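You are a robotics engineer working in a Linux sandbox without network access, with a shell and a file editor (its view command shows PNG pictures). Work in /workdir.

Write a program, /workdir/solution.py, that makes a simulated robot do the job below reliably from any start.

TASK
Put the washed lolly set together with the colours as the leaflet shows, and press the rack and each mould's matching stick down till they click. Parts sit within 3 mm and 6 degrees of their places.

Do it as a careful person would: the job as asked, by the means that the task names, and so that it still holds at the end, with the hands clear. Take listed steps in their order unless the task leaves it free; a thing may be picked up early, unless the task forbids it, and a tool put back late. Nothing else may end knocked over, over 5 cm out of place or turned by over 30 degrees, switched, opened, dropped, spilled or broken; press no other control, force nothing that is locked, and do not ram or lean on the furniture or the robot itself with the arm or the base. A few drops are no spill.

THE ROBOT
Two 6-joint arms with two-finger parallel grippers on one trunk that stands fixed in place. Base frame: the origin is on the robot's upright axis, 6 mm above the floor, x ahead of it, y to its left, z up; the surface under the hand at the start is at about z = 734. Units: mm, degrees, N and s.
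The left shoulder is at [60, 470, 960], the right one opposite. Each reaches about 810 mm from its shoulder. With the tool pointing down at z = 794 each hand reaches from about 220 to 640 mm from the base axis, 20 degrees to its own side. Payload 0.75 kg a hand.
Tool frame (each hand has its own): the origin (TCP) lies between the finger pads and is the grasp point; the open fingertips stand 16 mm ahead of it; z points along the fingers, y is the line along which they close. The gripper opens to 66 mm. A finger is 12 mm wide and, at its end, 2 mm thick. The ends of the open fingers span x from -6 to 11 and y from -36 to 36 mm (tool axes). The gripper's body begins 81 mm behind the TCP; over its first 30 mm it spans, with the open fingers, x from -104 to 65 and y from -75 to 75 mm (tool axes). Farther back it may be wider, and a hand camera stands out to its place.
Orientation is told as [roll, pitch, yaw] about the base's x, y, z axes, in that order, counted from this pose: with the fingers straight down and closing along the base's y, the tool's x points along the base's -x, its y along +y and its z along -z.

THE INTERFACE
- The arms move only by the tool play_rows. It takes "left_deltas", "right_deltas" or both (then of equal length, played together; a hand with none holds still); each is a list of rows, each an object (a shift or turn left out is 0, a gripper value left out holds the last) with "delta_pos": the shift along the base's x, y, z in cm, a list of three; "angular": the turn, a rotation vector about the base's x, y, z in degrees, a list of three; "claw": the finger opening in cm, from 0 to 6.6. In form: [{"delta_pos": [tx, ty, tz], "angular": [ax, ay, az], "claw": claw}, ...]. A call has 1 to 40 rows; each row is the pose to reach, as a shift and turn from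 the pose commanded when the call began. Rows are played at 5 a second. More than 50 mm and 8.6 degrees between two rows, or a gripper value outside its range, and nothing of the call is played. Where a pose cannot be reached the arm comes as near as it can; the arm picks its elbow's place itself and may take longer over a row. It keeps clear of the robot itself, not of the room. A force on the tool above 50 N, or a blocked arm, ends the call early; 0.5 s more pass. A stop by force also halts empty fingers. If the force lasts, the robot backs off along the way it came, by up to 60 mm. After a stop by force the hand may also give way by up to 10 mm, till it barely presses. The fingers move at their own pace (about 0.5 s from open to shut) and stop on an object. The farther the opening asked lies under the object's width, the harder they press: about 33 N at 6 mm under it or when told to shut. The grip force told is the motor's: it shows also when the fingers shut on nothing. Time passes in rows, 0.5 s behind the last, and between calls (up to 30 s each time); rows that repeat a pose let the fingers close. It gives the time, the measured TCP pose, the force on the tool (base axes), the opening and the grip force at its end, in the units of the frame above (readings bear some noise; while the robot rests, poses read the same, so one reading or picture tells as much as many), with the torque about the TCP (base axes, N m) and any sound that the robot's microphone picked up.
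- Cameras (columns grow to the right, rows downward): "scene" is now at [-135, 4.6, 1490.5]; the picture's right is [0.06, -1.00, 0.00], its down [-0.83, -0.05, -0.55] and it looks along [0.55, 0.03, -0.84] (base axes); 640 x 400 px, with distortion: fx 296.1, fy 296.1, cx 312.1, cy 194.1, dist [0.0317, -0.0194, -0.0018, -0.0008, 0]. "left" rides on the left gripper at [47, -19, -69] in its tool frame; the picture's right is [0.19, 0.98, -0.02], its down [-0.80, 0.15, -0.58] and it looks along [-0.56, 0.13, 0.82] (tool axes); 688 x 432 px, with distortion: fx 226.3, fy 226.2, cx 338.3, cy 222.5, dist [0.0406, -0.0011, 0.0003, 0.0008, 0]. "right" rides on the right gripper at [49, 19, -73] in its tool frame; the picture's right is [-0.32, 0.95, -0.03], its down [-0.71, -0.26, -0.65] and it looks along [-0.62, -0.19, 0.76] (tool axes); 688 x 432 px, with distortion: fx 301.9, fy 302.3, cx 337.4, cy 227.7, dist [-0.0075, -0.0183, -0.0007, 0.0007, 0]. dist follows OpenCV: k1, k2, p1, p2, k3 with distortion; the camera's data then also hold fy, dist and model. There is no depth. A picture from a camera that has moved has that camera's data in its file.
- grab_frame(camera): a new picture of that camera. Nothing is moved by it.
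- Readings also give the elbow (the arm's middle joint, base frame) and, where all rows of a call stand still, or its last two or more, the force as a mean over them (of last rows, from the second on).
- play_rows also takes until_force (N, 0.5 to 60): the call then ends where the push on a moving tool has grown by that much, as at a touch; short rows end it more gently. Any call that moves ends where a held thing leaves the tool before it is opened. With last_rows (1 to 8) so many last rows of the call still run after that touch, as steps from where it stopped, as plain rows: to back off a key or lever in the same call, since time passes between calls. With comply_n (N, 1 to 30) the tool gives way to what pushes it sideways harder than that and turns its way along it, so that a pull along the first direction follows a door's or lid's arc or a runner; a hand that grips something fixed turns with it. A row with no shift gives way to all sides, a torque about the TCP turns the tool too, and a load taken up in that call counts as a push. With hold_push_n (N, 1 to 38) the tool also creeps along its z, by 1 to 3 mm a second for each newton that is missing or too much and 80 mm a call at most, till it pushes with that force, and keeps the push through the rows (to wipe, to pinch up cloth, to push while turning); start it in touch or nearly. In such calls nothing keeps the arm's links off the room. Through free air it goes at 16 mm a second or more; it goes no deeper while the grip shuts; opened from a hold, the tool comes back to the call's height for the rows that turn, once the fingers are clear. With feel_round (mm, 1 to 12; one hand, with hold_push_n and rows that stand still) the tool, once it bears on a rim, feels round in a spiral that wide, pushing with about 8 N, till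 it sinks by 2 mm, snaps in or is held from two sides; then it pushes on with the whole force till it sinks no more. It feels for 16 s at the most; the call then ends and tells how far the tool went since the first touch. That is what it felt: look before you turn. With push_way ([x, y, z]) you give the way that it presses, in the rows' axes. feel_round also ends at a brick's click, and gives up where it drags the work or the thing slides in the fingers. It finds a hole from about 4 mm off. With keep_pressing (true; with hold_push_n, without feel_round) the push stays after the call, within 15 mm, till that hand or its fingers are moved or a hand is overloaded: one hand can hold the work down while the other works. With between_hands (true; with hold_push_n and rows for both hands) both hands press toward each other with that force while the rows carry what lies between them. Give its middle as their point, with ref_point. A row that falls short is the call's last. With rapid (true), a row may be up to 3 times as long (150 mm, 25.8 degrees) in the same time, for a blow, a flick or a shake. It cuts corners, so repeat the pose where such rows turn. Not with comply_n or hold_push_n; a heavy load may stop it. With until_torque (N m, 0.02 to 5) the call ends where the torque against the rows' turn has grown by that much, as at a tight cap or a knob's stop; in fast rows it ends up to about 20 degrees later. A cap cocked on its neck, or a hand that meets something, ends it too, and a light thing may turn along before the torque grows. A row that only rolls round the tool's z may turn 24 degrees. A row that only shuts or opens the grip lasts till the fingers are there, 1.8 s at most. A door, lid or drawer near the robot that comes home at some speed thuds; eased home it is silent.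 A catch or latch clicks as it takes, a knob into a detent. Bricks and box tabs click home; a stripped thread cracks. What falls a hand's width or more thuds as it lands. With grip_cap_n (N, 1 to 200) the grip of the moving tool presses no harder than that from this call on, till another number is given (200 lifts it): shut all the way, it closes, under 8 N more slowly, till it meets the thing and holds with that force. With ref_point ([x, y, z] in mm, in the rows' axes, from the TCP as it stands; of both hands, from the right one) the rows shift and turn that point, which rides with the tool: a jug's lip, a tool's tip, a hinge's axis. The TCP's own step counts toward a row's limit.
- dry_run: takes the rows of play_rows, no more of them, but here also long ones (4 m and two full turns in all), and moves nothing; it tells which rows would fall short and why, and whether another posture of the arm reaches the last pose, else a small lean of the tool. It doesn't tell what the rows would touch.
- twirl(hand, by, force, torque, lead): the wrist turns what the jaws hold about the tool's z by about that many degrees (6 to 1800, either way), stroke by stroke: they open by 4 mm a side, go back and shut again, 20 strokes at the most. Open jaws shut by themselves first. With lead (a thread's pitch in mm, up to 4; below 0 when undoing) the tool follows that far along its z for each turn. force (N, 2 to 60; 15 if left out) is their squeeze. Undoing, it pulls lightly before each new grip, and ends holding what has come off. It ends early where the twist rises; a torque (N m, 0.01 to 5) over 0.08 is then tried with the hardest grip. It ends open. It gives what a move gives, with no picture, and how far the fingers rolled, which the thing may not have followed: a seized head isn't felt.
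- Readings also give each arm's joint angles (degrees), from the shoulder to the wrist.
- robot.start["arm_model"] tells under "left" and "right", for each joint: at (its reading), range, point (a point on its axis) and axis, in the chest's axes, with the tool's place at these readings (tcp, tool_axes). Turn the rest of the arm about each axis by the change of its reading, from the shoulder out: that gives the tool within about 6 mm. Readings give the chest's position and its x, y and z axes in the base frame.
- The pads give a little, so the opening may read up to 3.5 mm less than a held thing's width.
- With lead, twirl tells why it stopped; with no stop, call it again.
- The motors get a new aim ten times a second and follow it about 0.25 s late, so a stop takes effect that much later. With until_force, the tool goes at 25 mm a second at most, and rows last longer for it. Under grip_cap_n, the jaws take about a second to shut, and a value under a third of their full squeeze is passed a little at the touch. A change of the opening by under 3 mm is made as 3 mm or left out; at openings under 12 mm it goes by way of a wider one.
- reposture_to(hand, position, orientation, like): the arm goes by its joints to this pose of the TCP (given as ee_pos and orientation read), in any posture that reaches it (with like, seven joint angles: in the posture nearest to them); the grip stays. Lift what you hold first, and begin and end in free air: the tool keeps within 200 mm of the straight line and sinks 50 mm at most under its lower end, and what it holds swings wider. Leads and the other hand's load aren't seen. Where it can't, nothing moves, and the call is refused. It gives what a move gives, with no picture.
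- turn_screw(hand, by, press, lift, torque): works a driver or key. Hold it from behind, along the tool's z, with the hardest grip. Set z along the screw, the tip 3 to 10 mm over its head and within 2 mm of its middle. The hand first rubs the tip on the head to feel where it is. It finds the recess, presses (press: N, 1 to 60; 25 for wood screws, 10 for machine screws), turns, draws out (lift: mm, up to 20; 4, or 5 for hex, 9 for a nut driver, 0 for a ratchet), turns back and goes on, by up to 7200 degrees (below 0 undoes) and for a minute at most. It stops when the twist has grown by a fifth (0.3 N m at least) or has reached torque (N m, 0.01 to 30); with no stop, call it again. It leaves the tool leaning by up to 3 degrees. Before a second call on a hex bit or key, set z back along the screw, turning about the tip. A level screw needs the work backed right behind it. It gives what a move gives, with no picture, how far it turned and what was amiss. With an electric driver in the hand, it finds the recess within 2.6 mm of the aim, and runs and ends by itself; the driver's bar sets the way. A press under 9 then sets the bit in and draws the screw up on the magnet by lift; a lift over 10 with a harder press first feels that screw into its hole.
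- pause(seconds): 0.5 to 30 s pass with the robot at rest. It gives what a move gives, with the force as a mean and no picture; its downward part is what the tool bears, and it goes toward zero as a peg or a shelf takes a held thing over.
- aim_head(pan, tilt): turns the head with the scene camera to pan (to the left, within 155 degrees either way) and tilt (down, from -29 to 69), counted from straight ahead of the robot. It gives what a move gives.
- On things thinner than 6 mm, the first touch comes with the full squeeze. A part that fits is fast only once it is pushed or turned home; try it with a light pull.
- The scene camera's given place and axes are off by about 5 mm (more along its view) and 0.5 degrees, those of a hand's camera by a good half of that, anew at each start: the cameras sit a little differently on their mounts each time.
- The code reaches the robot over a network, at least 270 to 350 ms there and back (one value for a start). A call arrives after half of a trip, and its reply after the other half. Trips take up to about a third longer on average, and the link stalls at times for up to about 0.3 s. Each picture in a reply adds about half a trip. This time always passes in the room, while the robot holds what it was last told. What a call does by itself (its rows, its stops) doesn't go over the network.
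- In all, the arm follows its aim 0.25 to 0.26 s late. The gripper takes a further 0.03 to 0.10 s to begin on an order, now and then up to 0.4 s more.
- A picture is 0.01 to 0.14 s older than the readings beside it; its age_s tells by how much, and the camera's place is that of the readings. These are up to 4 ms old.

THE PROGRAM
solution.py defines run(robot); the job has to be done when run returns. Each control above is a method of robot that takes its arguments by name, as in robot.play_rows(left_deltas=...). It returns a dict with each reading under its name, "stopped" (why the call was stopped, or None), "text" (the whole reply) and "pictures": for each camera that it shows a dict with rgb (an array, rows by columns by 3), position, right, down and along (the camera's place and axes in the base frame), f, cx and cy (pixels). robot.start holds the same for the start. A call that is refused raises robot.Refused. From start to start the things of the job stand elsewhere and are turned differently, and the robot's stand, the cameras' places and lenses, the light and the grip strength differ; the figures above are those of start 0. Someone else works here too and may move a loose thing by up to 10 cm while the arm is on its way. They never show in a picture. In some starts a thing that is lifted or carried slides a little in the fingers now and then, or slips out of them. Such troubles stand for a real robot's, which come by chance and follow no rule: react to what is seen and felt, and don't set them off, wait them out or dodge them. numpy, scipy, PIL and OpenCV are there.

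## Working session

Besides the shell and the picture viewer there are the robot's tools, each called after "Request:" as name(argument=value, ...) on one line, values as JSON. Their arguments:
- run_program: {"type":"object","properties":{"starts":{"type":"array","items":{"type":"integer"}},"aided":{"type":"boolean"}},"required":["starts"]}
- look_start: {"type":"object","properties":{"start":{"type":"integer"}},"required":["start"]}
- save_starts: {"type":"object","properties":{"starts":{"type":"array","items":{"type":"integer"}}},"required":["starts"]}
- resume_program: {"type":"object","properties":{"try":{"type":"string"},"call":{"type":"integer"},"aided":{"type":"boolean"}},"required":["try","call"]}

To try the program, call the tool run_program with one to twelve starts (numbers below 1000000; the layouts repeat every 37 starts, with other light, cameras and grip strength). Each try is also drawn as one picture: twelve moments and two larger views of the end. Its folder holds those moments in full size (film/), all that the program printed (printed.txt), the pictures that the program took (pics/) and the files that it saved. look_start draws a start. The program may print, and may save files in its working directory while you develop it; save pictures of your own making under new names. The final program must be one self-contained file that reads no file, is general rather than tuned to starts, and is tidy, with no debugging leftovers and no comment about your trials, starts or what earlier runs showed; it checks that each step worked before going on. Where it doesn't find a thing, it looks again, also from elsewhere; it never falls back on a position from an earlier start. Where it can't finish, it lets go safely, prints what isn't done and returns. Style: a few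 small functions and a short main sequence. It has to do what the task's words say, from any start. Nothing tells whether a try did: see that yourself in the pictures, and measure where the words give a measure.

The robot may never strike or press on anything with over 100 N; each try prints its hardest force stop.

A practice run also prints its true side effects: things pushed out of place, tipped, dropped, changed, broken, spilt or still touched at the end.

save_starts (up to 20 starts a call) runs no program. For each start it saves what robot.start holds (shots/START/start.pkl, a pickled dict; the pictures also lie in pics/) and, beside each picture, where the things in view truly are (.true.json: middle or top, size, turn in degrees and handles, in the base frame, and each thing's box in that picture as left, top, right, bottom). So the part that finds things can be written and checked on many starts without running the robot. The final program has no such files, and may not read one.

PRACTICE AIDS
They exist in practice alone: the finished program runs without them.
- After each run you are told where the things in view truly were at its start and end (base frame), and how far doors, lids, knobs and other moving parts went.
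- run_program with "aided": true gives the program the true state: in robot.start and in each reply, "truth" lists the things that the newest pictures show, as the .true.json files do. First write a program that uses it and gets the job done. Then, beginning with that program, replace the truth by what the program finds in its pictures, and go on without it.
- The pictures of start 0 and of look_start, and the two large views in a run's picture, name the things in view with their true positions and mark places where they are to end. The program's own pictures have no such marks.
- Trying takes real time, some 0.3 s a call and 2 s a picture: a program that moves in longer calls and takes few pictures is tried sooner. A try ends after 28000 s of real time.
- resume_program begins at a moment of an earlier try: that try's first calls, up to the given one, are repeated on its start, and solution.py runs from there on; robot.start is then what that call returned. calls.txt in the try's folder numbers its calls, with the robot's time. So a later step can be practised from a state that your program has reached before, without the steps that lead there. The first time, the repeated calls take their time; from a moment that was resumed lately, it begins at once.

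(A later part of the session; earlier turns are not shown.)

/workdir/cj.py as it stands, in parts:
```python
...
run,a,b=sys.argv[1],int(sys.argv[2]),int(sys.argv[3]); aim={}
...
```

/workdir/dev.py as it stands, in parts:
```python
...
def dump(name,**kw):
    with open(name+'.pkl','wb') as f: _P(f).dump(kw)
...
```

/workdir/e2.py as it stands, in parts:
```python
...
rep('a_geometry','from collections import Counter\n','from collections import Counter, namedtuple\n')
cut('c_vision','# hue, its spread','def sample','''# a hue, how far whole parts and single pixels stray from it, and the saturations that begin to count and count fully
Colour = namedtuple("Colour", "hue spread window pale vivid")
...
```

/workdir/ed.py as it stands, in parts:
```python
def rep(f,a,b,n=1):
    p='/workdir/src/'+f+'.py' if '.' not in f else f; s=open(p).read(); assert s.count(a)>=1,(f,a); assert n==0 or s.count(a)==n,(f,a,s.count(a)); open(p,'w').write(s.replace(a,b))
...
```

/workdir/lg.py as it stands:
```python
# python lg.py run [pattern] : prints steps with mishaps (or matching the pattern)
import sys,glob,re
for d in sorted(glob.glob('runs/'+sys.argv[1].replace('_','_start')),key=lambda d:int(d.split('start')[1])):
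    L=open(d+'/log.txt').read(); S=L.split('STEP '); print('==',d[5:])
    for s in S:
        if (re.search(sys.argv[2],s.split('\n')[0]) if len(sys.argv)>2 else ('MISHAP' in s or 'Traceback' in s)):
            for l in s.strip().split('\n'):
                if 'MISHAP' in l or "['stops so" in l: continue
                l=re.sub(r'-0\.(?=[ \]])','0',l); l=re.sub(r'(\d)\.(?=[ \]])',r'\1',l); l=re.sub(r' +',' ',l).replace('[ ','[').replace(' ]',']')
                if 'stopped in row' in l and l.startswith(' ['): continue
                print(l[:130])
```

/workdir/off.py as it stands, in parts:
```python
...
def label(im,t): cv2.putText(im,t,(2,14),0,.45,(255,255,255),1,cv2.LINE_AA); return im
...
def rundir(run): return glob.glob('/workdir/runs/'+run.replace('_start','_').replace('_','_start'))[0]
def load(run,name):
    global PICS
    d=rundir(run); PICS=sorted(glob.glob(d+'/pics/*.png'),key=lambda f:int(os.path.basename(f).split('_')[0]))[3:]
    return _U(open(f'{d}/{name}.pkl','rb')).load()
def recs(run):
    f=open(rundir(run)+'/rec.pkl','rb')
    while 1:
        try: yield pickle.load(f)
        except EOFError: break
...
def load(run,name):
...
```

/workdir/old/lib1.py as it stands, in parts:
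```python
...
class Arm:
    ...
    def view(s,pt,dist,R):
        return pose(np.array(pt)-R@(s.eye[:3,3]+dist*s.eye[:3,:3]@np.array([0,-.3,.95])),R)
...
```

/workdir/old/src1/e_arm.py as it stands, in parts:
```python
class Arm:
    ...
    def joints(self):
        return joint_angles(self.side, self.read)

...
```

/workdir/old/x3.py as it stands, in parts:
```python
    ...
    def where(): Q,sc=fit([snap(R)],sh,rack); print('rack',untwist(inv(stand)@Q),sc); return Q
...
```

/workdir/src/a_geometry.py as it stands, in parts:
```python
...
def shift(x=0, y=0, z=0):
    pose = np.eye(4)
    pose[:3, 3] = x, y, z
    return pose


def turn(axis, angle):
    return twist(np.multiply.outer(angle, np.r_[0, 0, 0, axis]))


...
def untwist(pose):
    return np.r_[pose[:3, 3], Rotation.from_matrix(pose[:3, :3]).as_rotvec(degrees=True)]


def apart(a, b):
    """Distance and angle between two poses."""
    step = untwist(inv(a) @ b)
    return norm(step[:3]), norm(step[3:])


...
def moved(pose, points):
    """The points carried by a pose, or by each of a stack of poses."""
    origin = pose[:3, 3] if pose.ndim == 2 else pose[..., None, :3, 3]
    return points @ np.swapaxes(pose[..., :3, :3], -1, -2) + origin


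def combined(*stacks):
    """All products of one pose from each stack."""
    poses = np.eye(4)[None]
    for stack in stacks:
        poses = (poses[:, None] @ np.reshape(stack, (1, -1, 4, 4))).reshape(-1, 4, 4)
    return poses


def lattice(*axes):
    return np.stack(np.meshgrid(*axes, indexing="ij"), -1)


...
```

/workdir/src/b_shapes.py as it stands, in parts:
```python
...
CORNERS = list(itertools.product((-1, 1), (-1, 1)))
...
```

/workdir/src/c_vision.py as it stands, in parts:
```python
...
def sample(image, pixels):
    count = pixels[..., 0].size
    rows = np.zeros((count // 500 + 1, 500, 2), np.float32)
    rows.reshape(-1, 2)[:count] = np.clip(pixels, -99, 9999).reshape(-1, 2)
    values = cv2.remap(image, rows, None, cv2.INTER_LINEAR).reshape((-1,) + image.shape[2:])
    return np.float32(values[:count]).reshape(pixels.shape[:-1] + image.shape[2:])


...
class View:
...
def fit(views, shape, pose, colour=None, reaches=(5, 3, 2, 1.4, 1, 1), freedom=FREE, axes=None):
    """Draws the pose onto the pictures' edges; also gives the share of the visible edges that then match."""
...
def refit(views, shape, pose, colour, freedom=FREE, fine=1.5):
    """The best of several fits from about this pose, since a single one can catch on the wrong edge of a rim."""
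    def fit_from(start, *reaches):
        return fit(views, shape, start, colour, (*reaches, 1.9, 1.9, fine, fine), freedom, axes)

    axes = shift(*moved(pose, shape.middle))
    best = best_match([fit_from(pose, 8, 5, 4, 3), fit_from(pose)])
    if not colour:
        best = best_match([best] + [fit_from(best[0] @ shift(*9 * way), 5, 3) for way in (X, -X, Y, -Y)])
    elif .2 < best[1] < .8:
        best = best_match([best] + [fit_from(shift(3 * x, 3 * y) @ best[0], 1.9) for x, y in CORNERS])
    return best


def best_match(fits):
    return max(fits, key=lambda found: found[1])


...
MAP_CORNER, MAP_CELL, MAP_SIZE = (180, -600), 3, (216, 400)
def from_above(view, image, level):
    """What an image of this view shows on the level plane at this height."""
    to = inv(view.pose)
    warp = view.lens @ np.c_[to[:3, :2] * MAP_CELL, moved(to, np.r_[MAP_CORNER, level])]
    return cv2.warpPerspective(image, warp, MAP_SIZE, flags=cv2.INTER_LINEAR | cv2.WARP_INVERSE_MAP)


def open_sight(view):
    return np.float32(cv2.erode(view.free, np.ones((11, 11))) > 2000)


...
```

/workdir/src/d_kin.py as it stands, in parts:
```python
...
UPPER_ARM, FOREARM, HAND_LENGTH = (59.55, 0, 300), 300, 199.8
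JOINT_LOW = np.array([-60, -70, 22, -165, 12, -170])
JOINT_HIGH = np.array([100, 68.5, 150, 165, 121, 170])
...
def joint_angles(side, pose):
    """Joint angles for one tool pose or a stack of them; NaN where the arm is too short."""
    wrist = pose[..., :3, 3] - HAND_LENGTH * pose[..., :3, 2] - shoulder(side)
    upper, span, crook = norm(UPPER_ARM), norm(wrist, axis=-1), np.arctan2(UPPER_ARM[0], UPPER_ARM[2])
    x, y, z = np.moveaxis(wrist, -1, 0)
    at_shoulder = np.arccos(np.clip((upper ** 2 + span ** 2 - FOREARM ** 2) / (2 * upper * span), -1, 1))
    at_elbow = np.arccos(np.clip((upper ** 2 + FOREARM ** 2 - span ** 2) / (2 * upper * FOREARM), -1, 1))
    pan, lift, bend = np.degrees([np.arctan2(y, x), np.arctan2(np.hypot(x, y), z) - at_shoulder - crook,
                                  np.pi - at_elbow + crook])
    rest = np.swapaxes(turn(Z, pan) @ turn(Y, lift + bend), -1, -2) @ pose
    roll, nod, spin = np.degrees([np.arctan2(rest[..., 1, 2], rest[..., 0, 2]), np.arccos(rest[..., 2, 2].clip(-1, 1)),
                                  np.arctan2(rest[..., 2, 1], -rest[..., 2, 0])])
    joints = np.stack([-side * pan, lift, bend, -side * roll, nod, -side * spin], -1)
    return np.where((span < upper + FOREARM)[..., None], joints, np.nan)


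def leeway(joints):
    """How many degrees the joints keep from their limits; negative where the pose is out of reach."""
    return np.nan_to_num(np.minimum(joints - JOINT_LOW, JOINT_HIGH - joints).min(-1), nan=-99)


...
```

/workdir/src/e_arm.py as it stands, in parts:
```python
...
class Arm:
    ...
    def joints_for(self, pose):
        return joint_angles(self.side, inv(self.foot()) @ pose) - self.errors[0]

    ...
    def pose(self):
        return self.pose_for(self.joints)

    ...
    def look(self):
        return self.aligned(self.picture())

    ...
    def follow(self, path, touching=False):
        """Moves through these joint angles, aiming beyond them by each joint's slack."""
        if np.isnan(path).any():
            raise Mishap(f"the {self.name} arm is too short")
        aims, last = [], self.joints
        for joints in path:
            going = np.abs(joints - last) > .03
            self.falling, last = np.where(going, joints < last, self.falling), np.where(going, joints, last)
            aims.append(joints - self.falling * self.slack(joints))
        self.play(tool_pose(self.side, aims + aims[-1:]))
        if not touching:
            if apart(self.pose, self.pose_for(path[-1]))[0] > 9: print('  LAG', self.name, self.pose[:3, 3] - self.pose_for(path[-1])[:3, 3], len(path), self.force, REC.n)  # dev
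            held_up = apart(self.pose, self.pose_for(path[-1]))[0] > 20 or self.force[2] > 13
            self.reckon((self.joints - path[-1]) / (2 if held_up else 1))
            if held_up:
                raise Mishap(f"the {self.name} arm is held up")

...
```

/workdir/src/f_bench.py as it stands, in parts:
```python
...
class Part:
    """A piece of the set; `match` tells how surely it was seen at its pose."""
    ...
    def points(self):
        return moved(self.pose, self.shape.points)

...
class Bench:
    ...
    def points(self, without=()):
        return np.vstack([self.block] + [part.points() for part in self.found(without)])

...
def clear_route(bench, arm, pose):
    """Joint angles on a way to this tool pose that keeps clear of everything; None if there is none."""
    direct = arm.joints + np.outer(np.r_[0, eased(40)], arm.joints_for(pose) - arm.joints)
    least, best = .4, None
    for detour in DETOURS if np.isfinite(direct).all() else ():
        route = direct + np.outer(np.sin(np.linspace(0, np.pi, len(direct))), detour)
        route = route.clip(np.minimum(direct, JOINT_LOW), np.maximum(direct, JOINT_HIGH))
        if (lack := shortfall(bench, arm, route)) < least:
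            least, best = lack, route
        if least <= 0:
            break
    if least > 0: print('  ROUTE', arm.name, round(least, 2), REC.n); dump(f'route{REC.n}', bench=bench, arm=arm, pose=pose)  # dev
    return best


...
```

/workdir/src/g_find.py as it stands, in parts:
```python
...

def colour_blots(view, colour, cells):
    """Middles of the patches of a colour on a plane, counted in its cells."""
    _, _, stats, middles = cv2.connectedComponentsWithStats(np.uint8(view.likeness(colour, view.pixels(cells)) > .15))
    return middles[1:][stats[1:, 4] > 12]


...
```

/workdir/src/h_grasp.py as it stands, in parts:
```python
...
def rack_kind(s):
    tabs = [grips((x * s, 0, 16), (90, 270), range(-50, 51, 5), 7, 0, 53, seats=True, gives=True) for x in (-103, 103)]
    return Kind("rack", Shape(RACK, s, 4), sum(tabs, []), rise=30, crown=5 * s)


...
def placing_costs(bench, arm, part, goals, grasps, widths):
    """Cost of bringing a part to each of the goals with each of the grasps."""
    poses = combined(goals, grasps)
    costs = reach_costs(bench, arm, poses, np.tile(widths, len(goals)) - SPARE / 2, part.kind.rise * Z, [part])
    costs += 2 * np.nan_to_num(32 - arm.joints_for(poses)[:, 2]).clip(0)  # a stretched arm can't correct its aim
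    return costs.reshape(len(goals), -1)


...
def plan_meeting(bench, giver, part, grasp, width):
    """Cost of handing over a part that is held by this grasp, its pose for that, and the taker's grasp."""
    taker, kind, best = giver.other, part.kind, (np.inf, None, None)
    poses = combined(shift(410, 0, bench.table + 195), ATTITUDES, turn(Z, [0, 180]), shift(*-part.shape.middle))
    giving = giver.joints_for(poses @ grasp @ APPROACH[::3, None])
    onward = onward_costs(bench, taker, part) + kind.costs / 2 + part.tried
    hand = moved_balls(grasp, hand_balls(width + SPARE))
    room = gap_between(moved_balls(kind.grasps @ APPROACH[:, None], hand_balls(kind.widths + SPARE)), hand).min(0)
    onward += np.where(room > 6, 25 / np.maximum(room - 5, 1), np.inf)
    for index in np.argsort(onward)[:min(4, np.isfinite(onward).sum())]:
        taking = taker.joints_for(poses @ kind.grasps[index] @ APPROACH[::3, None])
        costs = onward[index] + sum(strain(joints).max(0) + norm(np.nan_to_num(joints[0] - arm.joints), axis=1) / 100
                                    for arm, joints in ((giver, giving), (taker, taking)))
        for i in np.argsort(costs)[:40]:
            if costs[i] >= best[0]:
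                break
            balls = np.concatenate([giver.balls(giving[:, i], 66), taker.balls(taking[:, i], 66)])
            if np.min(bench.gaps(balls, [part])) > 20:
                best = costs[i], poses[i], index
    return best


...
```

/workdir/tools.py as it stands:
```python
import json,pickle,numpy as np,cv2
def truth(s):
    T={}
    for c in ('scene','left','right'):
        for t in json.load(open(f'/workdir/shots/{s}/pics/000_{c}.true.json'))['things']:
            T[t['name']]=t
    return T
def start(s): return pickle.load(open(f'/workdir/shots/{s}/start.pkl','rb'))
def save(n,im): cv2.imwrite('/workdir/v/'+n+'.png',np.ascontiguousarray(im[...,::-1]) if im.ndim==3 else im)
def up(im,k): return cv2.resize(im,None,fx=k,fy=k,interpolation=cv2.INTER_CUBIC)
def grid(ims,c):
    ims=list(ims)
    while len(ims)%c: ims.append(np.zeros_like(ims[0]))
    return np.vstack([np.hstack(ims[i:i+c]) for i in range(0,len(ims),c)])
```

```bash
cd /workdir && python lg.py '032_59' | grep -v '^ push' | head -40; python lg.py 032_59 draw_near | head -40;  python lg.py 032_63 seat_rack; python lg.py 032_28 seat_rack; python cj.py 032_59 614 623
```

```text
== 032_start59
put_in red stick 399 908.1
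 pick red stick right 31.2 1591 [0.6 0 -0.8 615.2 -155.1 766.3]
 see red stick 1 0.94 [-0.6 0.1 0.5 0 0.3 0] 401
 see red stick 1 0.93 [0.1 0 -0.1 0 0 0] 403
 shut right red stick 7.0 8.3 0 [1 -0.5 0.1 0 0 -0.4] 408 929.4
 meet 16.7 1159 [0.5 0.9 -0.1]
 see red stick 2 0.86 [0.1 -0.6 0 2.4 -0.5 -0.6] 414
 see red stick 3 0.83 [0.2 0 0.1 0 0.1 -0.1] 416
 shut left red stick 11.4 12.8 0 [-0.7 0.3 0.3 0.2 0 0.1] 418 956.1
 ROUTE left 0.4 420
 see rack 2 0.94 [-0.3 1.1 0 0 0 -0.2] 425
 see red stick 2 0.94 [1.7 0.4 0.5 0.2 -1.9 0.1] 425
 LAG left [-0.3 0.4 -10.9] 2 [6.2 -10.2 2.8] 426
 LAG left [-0.1 -1.7 15.6] 1 [-0.4 1.6 -4] 427
something is in the left hand's way
 LAG left [-0.5 -1.4 9.4] 2 [0.4 -1.7 1.8] 430
 see rack 2 0.94 [0 0.1 0 0 0 -0.1] 433
 see red stick 2 0.91 [-0.6 -0.5 0.1 -0.2 0.4 0] 433
 [450 t1013.0] None ['heard: snap']
 pressed True [-0.3 0.2 1.6 0.1 0.7 -0.6] [0.5 -2.9 4]
 see rack 2 0.97 [0 -0.7 0 0 0 0.3] 455
 see red stick 2 1.0 [-0.5 0.2 -0.2 0 0 0] 455
SEATED red stick [-0.6 1.1 1.5 0.1 0.7 -0.9] 455 1017.7
put_in green stick 539 1191.7
 pick green stick right 36.2 1849 [0.4 -0.1 -0.9 530.3 -208 773.7]
 see green stick 1 0.98 [0.1 0 0 0 0.3 -0.1] 542
 see green stick 1 0.91 [0.1 0 0.1 0 0 0] 544
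 shut right green stick 7.0 8.2 0 [0.1 -0.1 -0.4 -0.3 -0.4 0] 546 1217.5
 meet 25.0 6 [-0.6 0.2 0.7]
 ROUTE right 0.16 547
 see green stick 2 0.83 [-0.4 -0.8 -0.4 -0.2 -0.2 2.3] 552
 see green stick 3 0.83 [-0.2 0 0 0.2 -0.2 0.1] 554
 shut left green stick 11.8 12.8 0 [1 2.2 -2.7 -0.3 0.7 -0.1] 563 1261.5
 ROUTE left 0.4 565
 see rack 2 0.76 [0 0.4 0 0 0 0.3] 571
 see green stick 2 0.46 [4.8 1.1 -1.6 0.5 -2.5 -1.3] 571
the green stick is not where it was
 search green stick [441.1 -37.6 888.6] 3 0.85 [0 0 1 448 -24.9 888.5] 579
the green stick can't be put down as it is held
== 032_start59
draw_near rack 151 338.4
 drag [514.4 -1.9] [370 -20] -12 -12
 see rack 1 0.97 [-0.6 0.1 0 0 0 0] 154
 see rack 1 0.96 [0 0.1 0 0 0 0] 156
 shut right rack 7.6 7.5 0 [0.1 -0.4 0.3 0 0.2 0.2] 158 361.5
 search rack [372 -18.8 816.6] 3 0.96 [0 0 1 372.4 -18.5 801.6] 168
draw_near rack 178 400.4
 search rack [372.7 -18.5 816.6] 3 0.95 [0 0 1 372.6 -18.6 800.4] 184
draw_near rack 244 563.5
draw_near rack 314 716.0
draw_near rack 455 1017.7
== 032_start63
seat_rack rack 102 200.7
 pick rack left 11.4 74 [-0.1 0 -1 394.9 119.8 770]
 see rack 1 0.99 [-0.1 0.1 0 0 0 0] 104
 see rack 1 0.97 [-0.3 -0.2 0 0 0 0] 106
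 shut left rack 6.9 7.0 0 [-1 0.4 -0.3 -0.1 -0.1 0.1] 108 244.6
 see stand 2 0.89 [0.3 2.9 0 0 0 1] 113
 see rack 2 0.98 [-0.1 -0.2 -0.9 -0.1 -0.2 0] 113
 see stand 2 0.86 [2.3 10.7 0 0 0 0.1] 120
 see rack 2 0.98 [-0.3 0.5 0.1 0 0 -0.1] 120
 see rack 2 0.97 [0.2 -0.2 1.2 1.3 0.8 -0.1] 127
 rack [-2 3 11.3 2.2 1.3 -0.1] [10.6 -11.6 15.2]
 see rack 2 0.97 [-0.4 0.4 0.3 0.1 0 0.1] 130
 rack [-2.1 3.2 11.4 1.1 0.8 0.2] [-0.1 1.9 8.5]
 see rack 2 0.97 [0.1 -0.2 -0.2 0 -0.1 0] 133
 rack [0.5 1.5 11.4 1 0.8 0] [15.5 -18.4 3.7]
 see rack 2 0.96 [-0.1 0.1 0 0.2 0 0] 136
 rack [-3.2 5.1 10.8 0.9 0.4 -0.3] [-15.4 16.9 5.5]
 see rack 2 0.95 [0 -0.1 -0.3 0 -0.2 0] 139
 rack [-3 4.1 11.1 1.1 0.5 -0.3] [15 -17.7 3]
the rack doesn't go onto the pegs
the rack can't be put down as it is held
 meet 10.0 6 [-0.5 0 0.9]
 see rack 2 0.9 [0.6 -0.2 -0.4 0.2 -0.4 -0.1] 148
 see rack 3 0.93 [0 -0.1 -0.2 0.1 0 0] 150
 shut right rack 6.9 7.0 0 [0.8 -0.6 0.1 -0.2 0.1 -0.2] 152 322.7
 ROUTE right 0.4 154
 see stand 2 0.95 [-4 -12.5 0 0 0 -0.8] 159
 see rack 2 0.96 [0.1 1 -1.2 0.1 0.2 0.2] 159
 see stand 2 0.96 [-6.1 0 0 0 0 -0.1] 163
 see rack 2 0.96 [-0.3 0.2 0 0 0 0] 163
 see rack 2 0.94 [0.1 -0.3 0.1 0 -0.2 -0.1] 174
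 rack [2.8 2.1 12.6 0.6 -0.8 -0.1] [-3 -3.2 4.5]
 see rack 2 0.93 [0.1 -0.2 -0.4 -0.8 0 0] 177
 rack [1 0.5 11.8 0.4 -0.7 -0.1] [17 18.2 0]
 see rack 2 0.93 [-0.3 0 0.2 0.1 0.1 0.1] 180
 rack [0.5 4.9 13.1 1.2 -0.8 0] [-10.2 -10.7 1.7]
 see rack 2 0.95 [0.5 -0.8 0.3 -1.3 0 -0.3] 183
 rack [1.2 4.8 12.2 0.2 -0.7 -0.1] [12.2 14.2 12]
 see rack 2 0.95 [-0.4 -0.1 0.1 -0.5 0 0] 186
 rack [2.3 6 12.4 0.4 -0.6 -0.3] [9.2 10 8.5]
the rack doesn't go onto the pegs
 LAG right [3.8 3.3 13.6] 6 [-4.2 -4.1 -0.1] 189
 see stand 2 0.93 [3.7 -0.2 0 0 0 0.1] 193
 see rack 2 0.96 [0 -0.1 -0.3 -0.5 -0.1 0.1] 193
 see stand 2 0.96 [0 -0.1 0 0 0 0] 200
 see rack 2 0.96 [0.2 0.4 0.2 0.1 0 0.1] 200
 see rack 2 0.96 [0.2 -0.4 0.2 -0.1 -0.2 0] 207
 rack [-1.5 2 1.8 0.4 -0.5 0.3] [-3.4 -2.4 5.5]
 see rack 2 0.98 [-1.6 1.9 1.2 0 -0.1 0.2] 211
== 032_start28
seat_rack rack 103 203.4
 pick rack right 9.3 31 [0 0 -1 323.5 -126.6 771.2]
 see rack 1 0.99 [-0.4 0.1 0 0 0 0] 105
 see rack 1 0.99 [0.1 -0.2 0 0 0 0] 107
 shut right rack 6.9 6.7 0 [-0.8 1 -0.4 -0.6 -0.2 0] 112 251.3
 see stand 2 0.96 [0.5 -0.1 0 0 0 0] 117
 see rack 2 0.98 [0.2 0.3 0.1 -0.1 0.1 0] 117
 see stand 2 0.97 [0 0 0 0 0 -0.1] 122
 see rack 2 0.98 [0 -0.1 -0.4 0 0.2 0] 122
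 see rack 2 0.97 [0.1 0.3 -0.7 0.5 0.5 0] 133
 rack [2.4 -3.2 10.6 0 0 0] [4 1.5 15.2]
 see rack 2 0.98 [-0.3 0.1 0 0.5 0.1 -0.1] 136
 rack [2 -2.8 12.8 -0.5 -0.8 -0.1] [12.5 8.9 1.1]
 see rack 2 0.98 [0.1 0.7 -0.2 1.1 0.1 0.2] 139
 rack [3.1 -2.6 11.9 0.1 -0.7 0.1] [3.7 1.2 14.3]
 see rack 2 0.97 [-0.2 0.2 -0.2 0.3 0.1 -0.1] 142
 rack [3.5 -3.9 12.1 0 -0.9 0] [4.2 5.2 16.2]
 see rack 2 0.97 [-0.1 0.2 -0.7 0.9 0.4 0.1] 145
 rack [4.8 -5.3 11.8 0 -0.7 0.1] [0.6 0.3 15]
the rack doesn't go onto the pegs
 see stand 2 0.95 [-0.5 1.4 0 0 0 0] 152
 see rack 2 0.98 [0.1 -0.4 0.3 0.1 -0.2 0] 152
 see stand 2 0.97 [0.1 -0.1 0 0 0 -0.1] 156
 see rack 2 0.98 [0.3 -0.6 0.2 0 -0.1 -0.1] 156
 see rack 2 0.97 [-0.2 0.2 0.4 -0.1 -0.3 -0.1] 160
 rack [0.3 0 1.8 -0.4 -0.4 -0.1] [-1.9 0 4.2]
 see rack 2 0.99 [-0.2 0.1 1.3 -0.1 0 0] 164
614 r 2 p [426 -38 933] q [43.9 34.7 65.9 18.5 65.8 98.9] trail [-0.   0.6  0.4 -0.2  0.2  0.3] F [-10 -11  -1] 16.7
615 r 7 p [428 -61 984] q [41.9 30.1 63.7 17.7 73.2 99.3] trail [ 0.3  3.2  0.6 -0.1 -0.3 -0.1] F [-1  0 -6] 16.7
616 r 21 p [ 306 -480 1065] q [ -0.8 -20.5 110.   -1.8  91.7  -0.8] trail [ 0.3  1.3  0.3  0.1 -0.6  0.3] F [8 1 3] 16.7
617 l 24 p [ 355  -13 1028] q [ 46.4  32.6  57.1  37.6  78.4 110.5] trail [-0.3  0.2  1.3  0.1 -0.3  0.2] F [-10  11  -5] 11.4
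618 l 23 p [440 -40 902] q [ 63.2  65.3  18.  -33.2  86.7  74.8] trail [nan nan nan nan nan nan] F [ 4 -8  1] 11.4
619 r 18 p [ 456 -180  927] q [ 17.8  38.3  74.1  51.2  89.1 -37.4] trail [-0.1  0.3  0.7 -0.6 -0.1  0.4] F [-12  -4   2] 65.7
622 l 4 p [446 -40 925] q [nan nan nan nan nan nan] trail [nan nan nan nan nan nan] F [ 1  1 -3] 11.4
```

```bash
cd /workdir && python lg.py 032_49 | grep -v '^ push'; cat pv.py sv.py mp.py
```

```text
== 032_start49
put_in orange stick 457 1019.2
 pick orange stick right 46.8 754 [0.4 0.1 -0.9 605.1 -151.2 777.7]
 see orange stick 1 0.91 [-0.4 0.3 0.8 0 0.1 0] 459
 see orange stick 1 0.92 [-0.2 -0.1 -0.2 0 -0.1 0] 461
something is in the right hand's way
 pick orange stick right 50.4 754 [0.4 0.1 -0.9 604.3 -151.2 777.7]
 see orange stick 1 0.96 [0.3 -0.1 -0.2 0 -0.1 0] 471
 see orange stick 1 0.96 [-0.2 0 0.1 0 0 0] 474
something is in the right hand's way
 pick orange stick right 55.2 679 [0.2 -0.1 -1 588.2 -164.3 765.1]
 see orange stick 1 0.99 [0.3 -0.2 -0.6 0 0.1 0] 485
 see orange stick 1 0.91 [-0.1 0 0.1 0 0.1 0] 487
 shut right orange stick 6.2 7.5 0 [-1.7 0.1 -2.2 -0.2 -0.6 0.3] 493 1075.7
 LAG right [-7.3 0.8 -12.2] 6 [-3 -2.2 -4.3] 494
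 meet 10.7 1149 [0.1 0.8 0.6]
 see orange stick 2 0.88 [0 0 0.7 -1.4 0.1 0.8] 498
 see orange stick 3 0.89 [-0.1 0.2 -0.4 1.8 0.2 0.6] 500
 shut left orange stick 10.4 11.7 0 [0.7 0.1 0.2 0.3 0 0] 502 1098.2
 see rack 2 0.94 [0.3 -0.1 0 0 0 -0.1] 508
 see orange stick 2 0.91 [0 -0.4 -0.1 0 -0.2 -0.2] 508
 [524 t1138.1] None ['heard: snap']
 pressed True [-0.2 0.2 0.2 -0.2 0.1 -0.3] [-1.6 0.8 8.4]
 see rack 2 0.93 [0.1 -0.4 0 0 0 0.1] 529
 see orange stick 2 0.97 [-0.3 0.5 0.5 0 0 -0.1] 529
SEATED orange stick [-0.5 0.4 0.7 -0.3 0.1 -0.4] 529 1142.8
put_in green stick 573 1235.2
 pick green stick right 101.9 1666 [0.3 0.5 -0.8 618.6 -79 753]
 ROUTE right 0.14 573
 see green stick 1 0.81 [-0.1 0 0.1 0 -0.2 0.1] 576
 see green stick 1 0.83 [0.2 0.1 0.3 0 0.1 0] 578
the right arm is held up
 LAG right [-12.9 3.8 -19.2] 6 [16.2 8.3 -5.6] 585
the right arm is held up
 LAG right [-6.4 3.2 -8.7] 5 [12.7 7 -4.2] 588
 pick green stick right 110.7 1666 [0.3 0.5 -0.8 618.3 -79.3 753]
 see green stick 1 0.85 [0 -0.2 -0.5 0 -0.2 0.1] 590
 see green stick 1 0.84 [-0.1 0 0.1 0 -0.1 0] 592
 shut right green stick 21.2 22.1 0 [-0.4 -0.2 -0.1 0.2 0.2 -0.5] 596 1279.2
 meet 22.6 2210 [-0.5 -0.7 -0.6]
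 see green stick 2 0.75 [0.1 0 0.1 -0.2 0.4 -0.6] 602
 see green stick 3 0.79 [0.1 0.1 0 0 0.1 0.4] 604
 shut left green stick 6.2 7.6 0 [-0.4 0.7 -0.7 -0.3 0.1 0.4] 606 1305.1
 meet 10.8 1150 [0 -1 -0.1]
 see green stick 2 0.98 [0.1 -0.2 0.3 0.5 -0.5 0.5] 612
 see green stick 3 0.97 [0 0.1 0.1 -0.1 0.2 0.4] 614
 shut right green stick 10.4 11.7 0 [-0.9 -0.4 -0.7 -0.1 -0.3 0] 616 1324.4
 ROUTE right 0.32 618
 see rack 2 0.91 [-1.2 0.1 0 0 0 0] 623
 see green stick 2 0.78 [0.3 -0.2 -0.6 0.7 0 -0.4] 623
 [640 t1373.4] None ['heard: snap']
 pressed True [-0.1 0.6 0.6 -0.3 -0.3 0.3] [2.1 0.9 8.2]
 see rack 2 0.91 [0.5 0.1 0 0 0 0] 645
 see green stick 2 0.94 [-0.5 0.2 -0.7 -0.1 0 0.1] 645
SEATED green stick [-0.1 1 -0.1 -0.4 -0.3 0.5] 645 1377.9
# python pv.py run n... : raw pictures taken at those calls
from off import *
run=sys.argv[1]; d=rundir(run); P=sorted(glob.glob(d+'/pics/*.png'),key=lambda f:int(os.path.basename(f).split('_')[0]))[3:]
N=[n for name,kw,r,n in recs(run) if name=='grab_frame']; ims=[]
for a in sys.argv[2:]:
    k=int(np.argmin(np.abs(np.array(N)-int(a)))); ims.append(label(cv2.resize(cv2.imread(P[k])[...,::-1].copy(),(688,432)),f'{N[k]} '+os.path.basename(P[k])))
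save('a',grid(ims,2))
# python sv.py run name...   shows the fits of see*.pkl
from off import *
run=sys.argv[1]; ims=[]; size=int(os.environ.get('S',330))
for n in sys.argv[2:]:
    for f in sorted(glob.glob(rundir(run)+f'/see{n}*.pkl') if not n.isdigit() else glob.glob(rundir(run)+f'/see{n}[a-z]*.pkl')):
        d=load(run,os.path.basename(f)[:-4])
        for v in d['views']: ims.append(label(draw(v,d['shape'],d[os.environ.get('P','pose')],size,int(os.environ.get('PAD',60))),os.path.basename(f)[3:-4]+' '+os.path.basename(v.file)))
save('a',grid(ims,min(len(ims),1330//size)))
# python mp.py run name [run name..] : map of the bench from above
from off import *
def chart(b,k=1.):
    im=np.full((int(650*k),int(1100*k),3),40,'u1'); to=lambda p:np.int32(np.c_[550-p[:,1],830-p[:,0]]*k)
    c=b.clutter.data; c=c[np.argsort(c[:,2])]; col=cv2.applyColorMap(np.uint8((c[:,2:]-b.table).clip(0,255)),cv2.COLORMAP_JET)[:,0,::-1]
    for p,q in zip(to(c),col): cv2.circle(im,tuple(p),2,tuple(map(int,q)),-1)
    for p in to(b.block): cv2.circle(im,tuple(p),0,(160,120,60))
    for part in b.found():
        q=(220,220,220) if not part.colour else tuple(int(x) for x in cv2.cvtColor(np.float32([[[part.colour[0]%360,.6,255]]]),cv2.COLOR_HSV2RGB)[0,0])
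        for p in to(part.points()): cv2.circle(im,tuple(p),0,q)
    for a in b.arms:
        B=a.balls()
        for p,r in zip(to(B),B[:,3]): cv2.circle(im,tuple(p),int(r*k),(120,120,120),1)
    return im
if __name__=='__main__':
    A=sys.argv[1:]; ims=[label(chart(load(r,n)['bench'],.6),r+' '+n) for r,n in zip(A[::2],A[1::2])]; save('a',grid(ims,2))
```

```bash
cd /workdir && python pv.py 032_49 461 578 576 474 && cp v/a.png v/b.png && S=330 python sv.py 032_63 113stand 120stand 159stand 163stand 193stand 200stand
```

```text
(no output)
```

View /workdir/v/b.png

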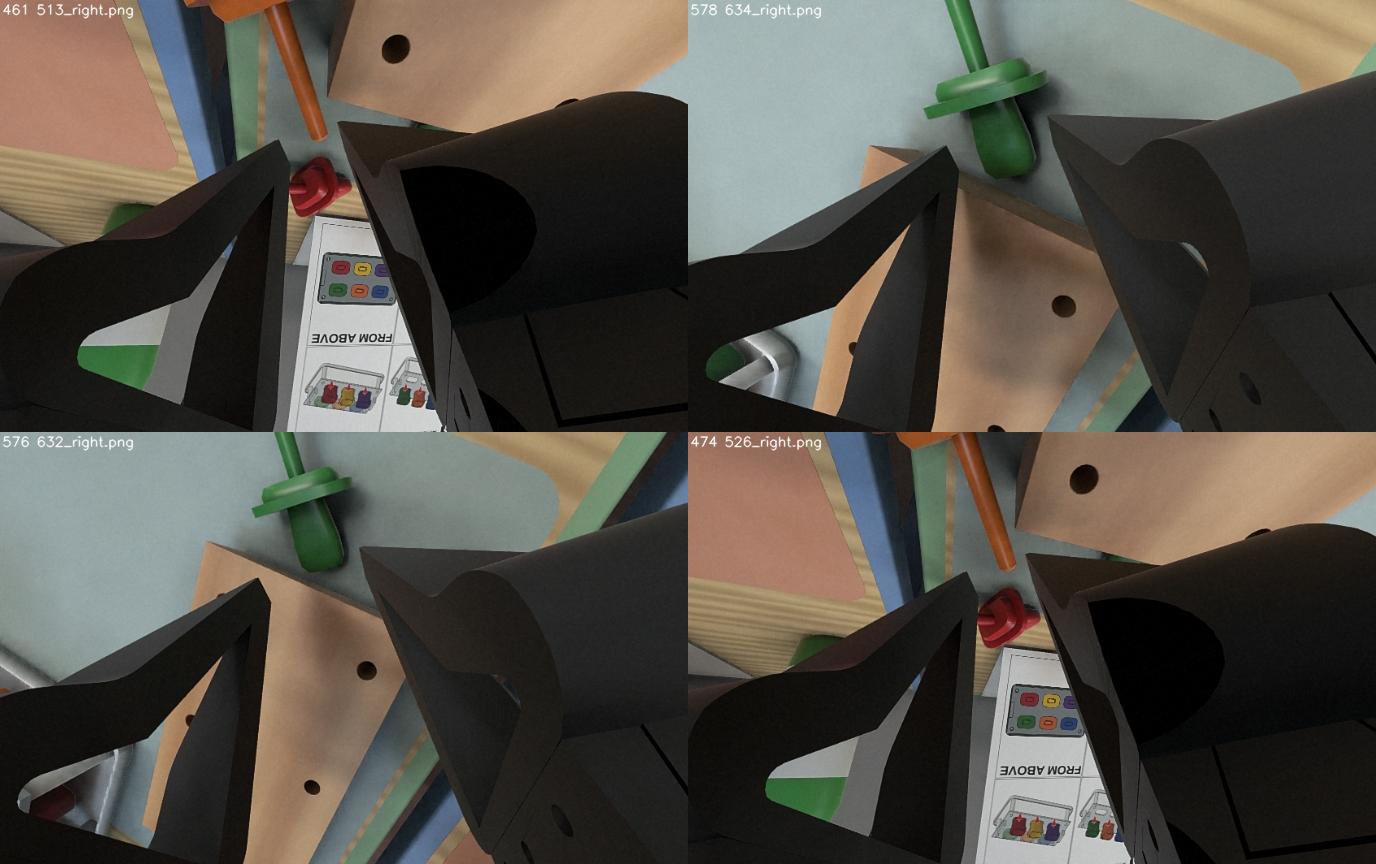

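View /workdir/v/a.png

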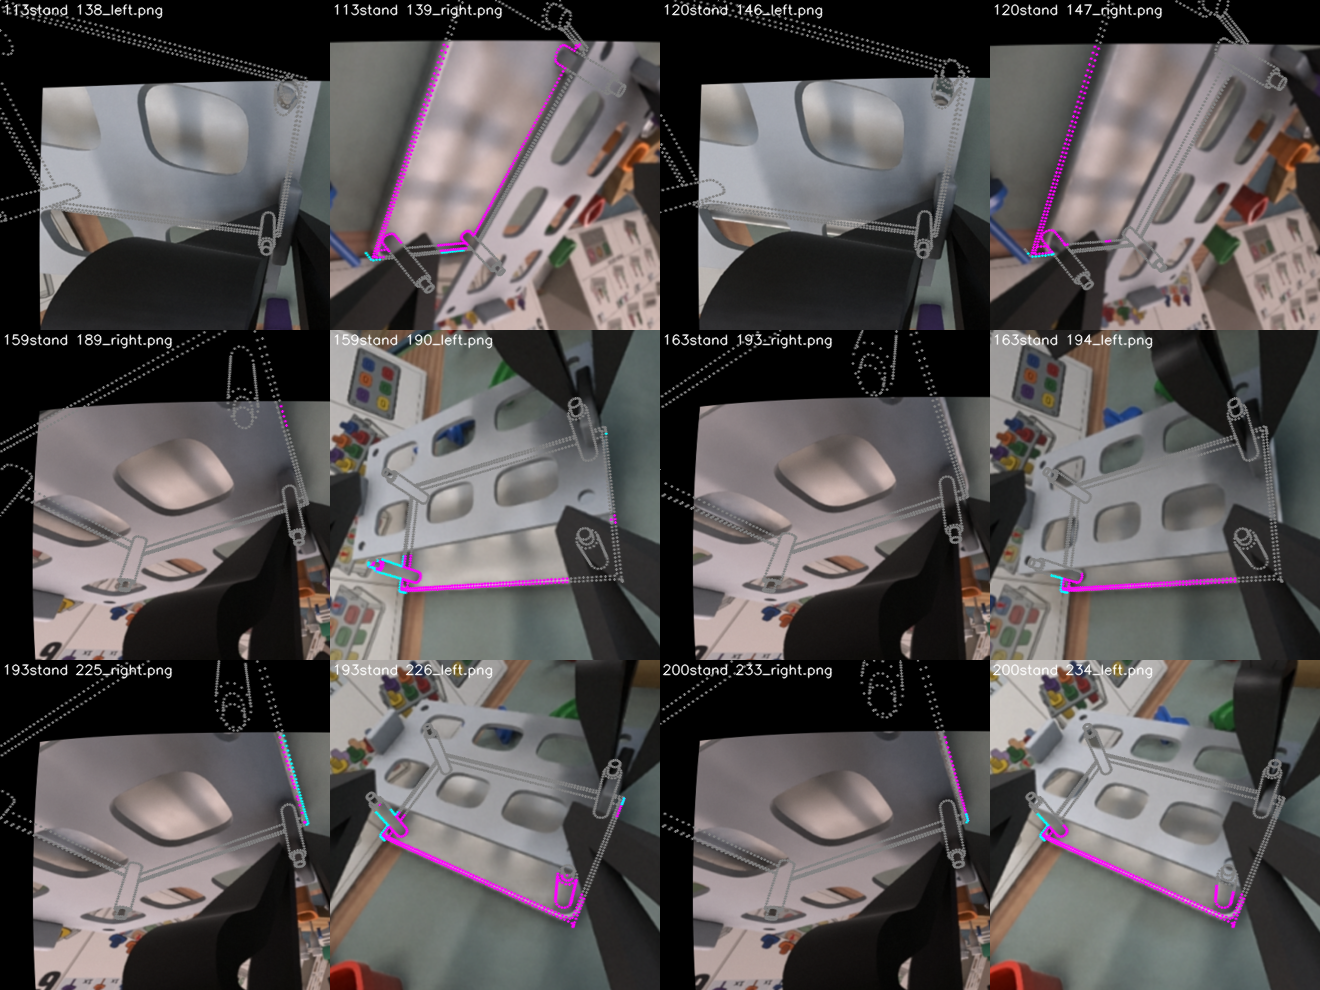

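```bash
cd /workdir && cp -r src old/src_v6 && cat ed.py cj.py && cat > t8.py <<'E'
from off import *
for d in sorted(glob.glob('runs/03[012]_*')):
    run=d[5:]
    if not os.path.exists(d+'/rec.pkl'): continue
    o=[]
    for name,kw,r,n in recs(run):
        if name=='play_rows' and isinstance(r,dict) and 'snap' in r['text']:
            s='left' if 'left_deltas' in kw else 'right'; o.append(round(r[s+'_joint angles'][3]))
    print(run,sorted(o))
E
python t8.py; cat > t9.py <<'E'
from off import *
for d in sorted(glob.glob('runs/03[012]_*')):
  for f in sorted(glob.glob(d+'/see*stand.pkl')):
    D=load(d[5:],os.path.basename(f)[:-4]); views,shape,pose=D['views'],D['shape'],D['start']
    if 'freedom' not in D: continue
    axes = shift(*moved(pose, shape.middle))
    ff=lambda s,*r: fit(views,shape,s,None,(*r,1.9,1.9,1.5,1.5),D['freedom'],axes)
    A=[ff(pose,8,5,4,3),ff(pose)]; b=best_match(A); A+=[ff(b[0]@shift(*9*w),5,3) for w in (X,-X,Y,-Y)]
    if apart(best_match(A)[0],pose)[0]>1.6: print(d[5:],os.path.basename(f)[3:-9],' '.join(f"{m:.2f}({(inv(pose)@p)[0,3]:.1f},{(inv(pose)@p)[1,3]:.1f})" for p,m in A),flush=True)
E
OMP_NUM_THREADS=1 python t9.py
```

```text
def rep(f,a,b,n=1):
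    p='/workdir/src/'+f+'.py' if '.' not in f else f; s=open(p).read(); assert s.count(a)>=1,(f,a); assert n==0 or s.count(a)==n,(f,a,s.count(a)); open(p,'w').write(s.replace(a,b))
def cut(f,a,b,new):
    p='/workdir/src/'+f+'.py' if '.' not in f else f; s=open(p).read(); i=s.index(a); j=s.index(b,i+1) if b else len(s); open(p,'w').write(s[:i]+new+s[j:])
# python cj.py run from to : calls with aim and read joints
from off import *
run,a,b=sys.argv[1],int(sys.argv[2]),int(sys.argv[3]); aim={}
def rd(r,n):
    P=shift(*r[n+'_ee_pos']); P[:3,:3]=Rotation.from_euler('xyz',r[n+'_orientation'],True).as_matrix()*(-1,1,-1); return P
for name,kw,r,n in recs(run):
    if name=='start':
        for h,s in (('left',1),('right',-1)): aim[h]=tool_pose(s,joint_angles(s,rd(r,h))-(0,1.05,.3,0,0,0))
    if name=='play_rows' and isinstance(r,dict):
        h='left' if 'left_deltas' in kw else 'right'; s=1 if h=='left' else -1; row=kw[h+'_deltas'][-1]
        P=aim[h].copy(); P[:3,3]+=np.array(row['delta_pos'])*10; P[:3,:3]=Rotation.from_rotvec(row['angular'],degrees=True).as_matrix()@P[:3,:3]; aim[h]=P
        if a<=n<=b:
            q=joint_angles(s,rd(r,h)); ex=[l[:150] for l in r['text'].split('\n') if not l.startswith(('left_','right_','chest','head','t:','stops so')) and 'joints allow' not in l]
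            with np.printoptions(precision=1): print(n,h[0],len(kw[h+'_deltas']),'p',rd(r,h)[:3,3].round().astype(int),'q',q,'trail',q-joint_angles(s,P),'F',np.round(r[h+'_contact_force']).astype(int),r[h+'_gripper_width'],*ex)
        if r['stopped'] or 'out of reach' in r['text']: aim[h]=tool_pose(s,joint_angles(s,rd(r,h))-(0,1.05,.3,0,0,0))
030_start10 [46, 60, 61, 70, 77, 80, 88]
030_start11 [57, 69, 73, 75, 79, 83, 85]
030_start12 [53, 55, 76, 76, 87, 93, 106]
030_start13 [44, 50, 61, 63, 69, 73, 82]
030_start14 [54, 62, 68, 70, 85, 93]
030_start15 [57, 61, 63, 69, 74, 74, 81]
030_start26 [46, 52, 56, 60, 64, 70, 77]
030_start31 [51, 59, 70, 72, 80, 83, 84]
030_start8 [52, 57, 58, 62, 76, 86, 93]
030_start9 [45, 47, 50, 50, 53, 67, 75]
031_start14 [55, 58, 68, 79, 81, 87, 93]
031_start16 [48, 48, 49, 50, 58, 58, 79]
031_start17 [55, 64, 64, 80, 81, 85, 97]
031_start18 [43, 45, 45, 49, 49, 50, 59]
031_start20 [47, 54, 60, 75, 80, 84, 91]
031_start23 [57, 58, 66, 70, 74, 76, 88]
031_start24 [45, 48, 61, 70, 75, 78, 86]
031_start25 [47, 60, 64, 70, 75, 79, 85]
031_start28 [47, 53, 55, 58, 70, 82, 84]
031_start9 [50, 56, 58, 63, 67, 70, 82, 84]
032_start14 [38, 46, 56, 62, 64, 83, 93]
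032_start28 [46, 51, 53, 56, 68, 75, 85]
032_start29 [45, 52, 57, 58, 62, 80, 89]
032_start32 [48, 54, 54, 64, 69, 74, 82]
032_start49 [48, 50, 76, 80, 93, 98, 104]
032_start50 [49, 62, 62, 66, 83, 89, 98]
032_start59 [41, 48, 52, 59, 64, 74]
032_start63 [47, 48, 52, 53, 56, 66, 71]
032_start9 [45, 49, 52, 56, 60, 67, 70, 78]
031_start23 172 0.93(-4.8,0.4) 0.86(-2.9,0.4) 0.73(3.8,0.3) 0.77(-11.8,0.4) 0.65(-8.0,4.4) 0.56(-4.9,-8.7)
032_start63 113 0.89(-0.1,1.2) 0.88(-0.2,1.2) 0.80(10.8,1.2) 0.81(-5.9,1.2) 0.89(0.3,2.9) 0.84(0.2,-2.6)
032_start63 120 0.83(0.6,0.7) 0.83(0.7,0.7) 0.76(9.1,0.7) 0.79(-8.4,0.7) 0.86(2.3,10.7) 0.83(0.9,0.5)
032_start63 159 0.95(-4.0,-12.5) 0.79(-2.9,2.8) 0.82(4.4,-12.8) 0.95(-7.5,-12.4) 0.95(-4.4,-12.2) 0.82(-8.1,-15.2)
032_start63 163 0.93(-1.6,-0.1) 0.93(-1.6,-0.1) 0.82(5.1,-0.1) 0.96(-6.1,-0.0) 0.93(-1.6,-0.1) 0.91(-1.6,-0.4)
032_start63 193 0.93(3.7,-0.2) 0.85(1.1,-0.1) 0.83(11.1,-0.3) 0.85(-1.2,-0.2) 0.86(3.7,-0.0) 0.84(3.5,-1.9)
```

```bash
cd /workdir && cat > e1.py <<'E'
from ed import *
rep('d_kin','''"""Joint angles for one tool pose or a stack of them; NaN where the arm is too short."""''','''"""Joint angles for one tool pose or a stack of them; where the arm is too short, it is stretched straight."""''')
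rep('d_kin','''    joints = np.stack([-side * pan, lift, bend, -side * roll, nod, -side * spin], -1)
    return np.where((span < upper + FOREARM)[..., None], joints, np.nan)
''','''    return np.stack([-side * pan, lift, bend, -side * roll, nod, -side * spin], -1)
''')
rep('d_kin','np.nan_to_num(np.minimum(joints - JOINT_LOW, JOINT_HIGH - joints).min(-1), nan=-99)','np.minimum(joints - JOINT_LOW, JOINT_HIGH - joints).min(-1)')
rep('e_arm','''        if np.isnan(path).any():
''','''        if path[-1][2] < min(JOINT_LOW[2] - 6, self.joints[2] + .1):
''')
rep('f_bench','DETOURS if np.isfinite(direct).all() else ()','DETOURS if leeway(direct[-1]) > -6 else ()')
rep('h_grasp','''    costs += 2 * np.nan_to_num(32 - arm.joints_for(poses)[:, 2]).clip(0)  # a stretched arm can't correct its aim
    return costs.reshape(len(goals), -1)''','''    elbow = np.min([arm.joints_for(shift(z=height) @ poses)[:, 2] for height in (0, part.kind.rise)], 0)
    return (costs + 3 * (32 - elbow).clip(0)).reshape(len(goals), -1)  # a stretched arm can't correct its aim''')
rep('h_grasp','norm(np.nan_to_num(joints[0] - arm.joints), axis=1)','norm(joints[0] - arm.joints, axis=1)')
rep('c_vision','''    if not colour:
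        best = best_match([best] + [fit_from(best[0] @ shift(*9 * way), 5, 3) for way in (X, -X, Y, -Y)])
    elif .2 < best[1] < .8:
        best = best_match([best] + [fit_from(shift(3 * x, 3 * y) @ best[0], 1.9) for x, y in CORNERS])
    return best''','''    if not colour:
        rival = best_match(fit_from(best[0] @ shift(*9 * way), 5, 3) for way in (X, -X, Y, -Y))
        return rival if rival[1] > best[1] + .06 else best
    if .2 < best[1] < .8:
        return best_match([best] + [fit_from(shift(3 * x, 3 * y) @ best[0], 1.9) for x, y in CORNERS])
    return best''')
rep('g_find','''def colour_blots(''','''def find_brink(bench, views):
    """The table's front edge, the strongest long line before the rack, as a pose whose x points onto the table."""
    brightness, count = (sum(from_above(view, open_sight(view) * image(view), bench.table) for view in views)
                         for image in (lambda view: np.log(np.float32(view.image).mean(2) + 12), lambda view: 1))
    lines = combined(shift(*bench.rack.pose[:3, 3]), turn(Z, np.arange(-30, 30, .5)), [shift(x) for x in range(-220, -30, 2)])
    cells = moved(lines, lattice([0], range(-200, 300, 5), [0]).reshape(-1, 3))[..., :2] - MAP_CORNER
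    near, far = (sample(brightness / (count + 1e-6), (cells + (x, 0)).clip(0) / MAP_CELL) for x in (-4, 4))
    return lines[np.abs(np.median(far - near, 1)).argmax()]


def colour_blots(''')
E
python e1.py; cat > te.py <<'E'
from off import *
ims=[]
for run in sys.argv[1:]:
    try: d=load(run,'look'); b,views=d['bench'],d['views']
    except Exception as e: print(run,e); continue
    tot=0;w=0
    for v in views:
        o=from_above(v,open_sight(v),b.table)
        tot=tot+from_above(v,np.float32(v.image)*v.balance,b.table)*o[...,None]; w=w+o
    im=np.uint8((tot/(w[...,None]+1e-3)).clip(0,255))
    b.rack=Part(rack_kind(1),d['rack']); t=time.time(); E=find_brink(b,views)
    for p in (moved(E,lattice([0],range(-300,400,30),[0]).reshape(-1,3))[:,:2]-MAP_CORNER)/3: cv2.circle(im,tuple(np.int32(p.round())),1,(255,0,0),-1)
    print(run,E[:2,3].round(),round(untwist(E)[5],1),'rack',round(moved(inv(E),b.rack.points())[:,0].min()),round(time.time()-t,1),end=' | ')
    pickle.dump(E,open(rundir(run)+'/brink.pk','wb'))
    ims.append(label(np.ascontiguousarray(im[::-1][40:340,:110]),run))
save('a',grid(ims,12))
E
python - <<'E' > L.txt
import glob
B={}
for f in sorted(glob.glob('runs/*/look.pkl')):
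    r=f.split('/')[1]; n,s=r.split('_start')
    if int(n)>=22: B[int(s)%37]=f'{n}_{s}'
print(*[B[k] for k in sorted(B)])
E
cat L.txt; OMP_NUM_THREADS=1 python te.py $(cat L.txt)
```

```text
023_0 029_1 024_2 024_3 025_4 029_5 029_6 029_7 030_8 032_9 030_10 030_11 032_49 032_50 032_14 030_15 031_16 031_17 031_18 025_19 031_20 024_21 032_59 031_23 031_24 031_25 032_63 024_27 032_28 032_29 025_30 030_31 032_32 025_33 029_34 029_35 024_36
023_0 [249. 148.] 1.5 rack 41 0.4 | 029_1 [261.  53.] 0.0 rack 51 0.4 | 024_2 [241. 142.] 8.5 rack 37 0.4 | 024_3 [243. -27.] 10.5 rack 42 0.4 | 025_4 [279. -53.] -10.0 rack 68 0.4 | 029_5 [239.  72.] -3.0 rack 23 0.4 | 029_6 [266.  37.] -13.5 rack 39 0.4 | 029_7 [252. -37.] -10.0 rack 39 0.5 | 030_8 [277.  32.] 5.5 rack 26 0.4 | 032_9 [283.  10.] -12.0 rack 27 0.4 | 030_10 [277.  15.] 5.5 rack 57 0.4 | 030_11 [284.  35.] -9.5 rack 40 0.4 | 032_49 [282. 118.] 4.0 rack 15 0.4 | 032_50 [264.  85.] -8.5 rack 35 0.4 | 032_14 [299. -53.] -2.5 rack 49 0.4 | 030_15 [268.  15.] 3.0 rack 24 0.4 | 031_16 [275.  67.] -8.0 rack 39 0.4 | 031_17 [259.  51.] 4.5 rack 32 0.4 | 031_18 [288.  90.] -11.0 rack 52 0.4 | 025_19 [265.  44.] -9.0 rack 21 0.3 | 031_20 [245.  10.] 5.5 rack 39 0.4 | 024_21 [268.  39.] 5.5 rack 39 0.4 | 032_59 [248. -43.] 4.0 rack 6 0.5 | 031_23 [271. -80.] 9.5 rack 52 0.4 | 031_24 [300.  21.] 0.5 rack 32 0.4 | 031_25 [229.   7.] 4.5 rack 62 0.4 | 032_63 [266.  42.] -12.0 rack 44 0.4 | 024_27 [ 262. -126.] -6.5 rack 51 0.4 | 032_28 [258.  -6.] -15.5 rack 30 0.4 | 032_29 [250.  34.] 4.0 rack 48 0.4 | 025_30 [248.  67.] -8.0 rack 50 0.3 | 030_31 [281.  17.] -1.5 rack 15 0.4 | 032_32 [255.  -1.] 0.0 rack 67 0.4 | 025_33 [264.   8.] -8.0 rack 12 0.3 | 029_34 [277. -60.] -13.0 rack 17 0.4 | 029_35 [283.  26.] -13.5 rack 49 0.4 | 024_36 [279.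  28.] -11.0 rack 28 0.4 | 
```

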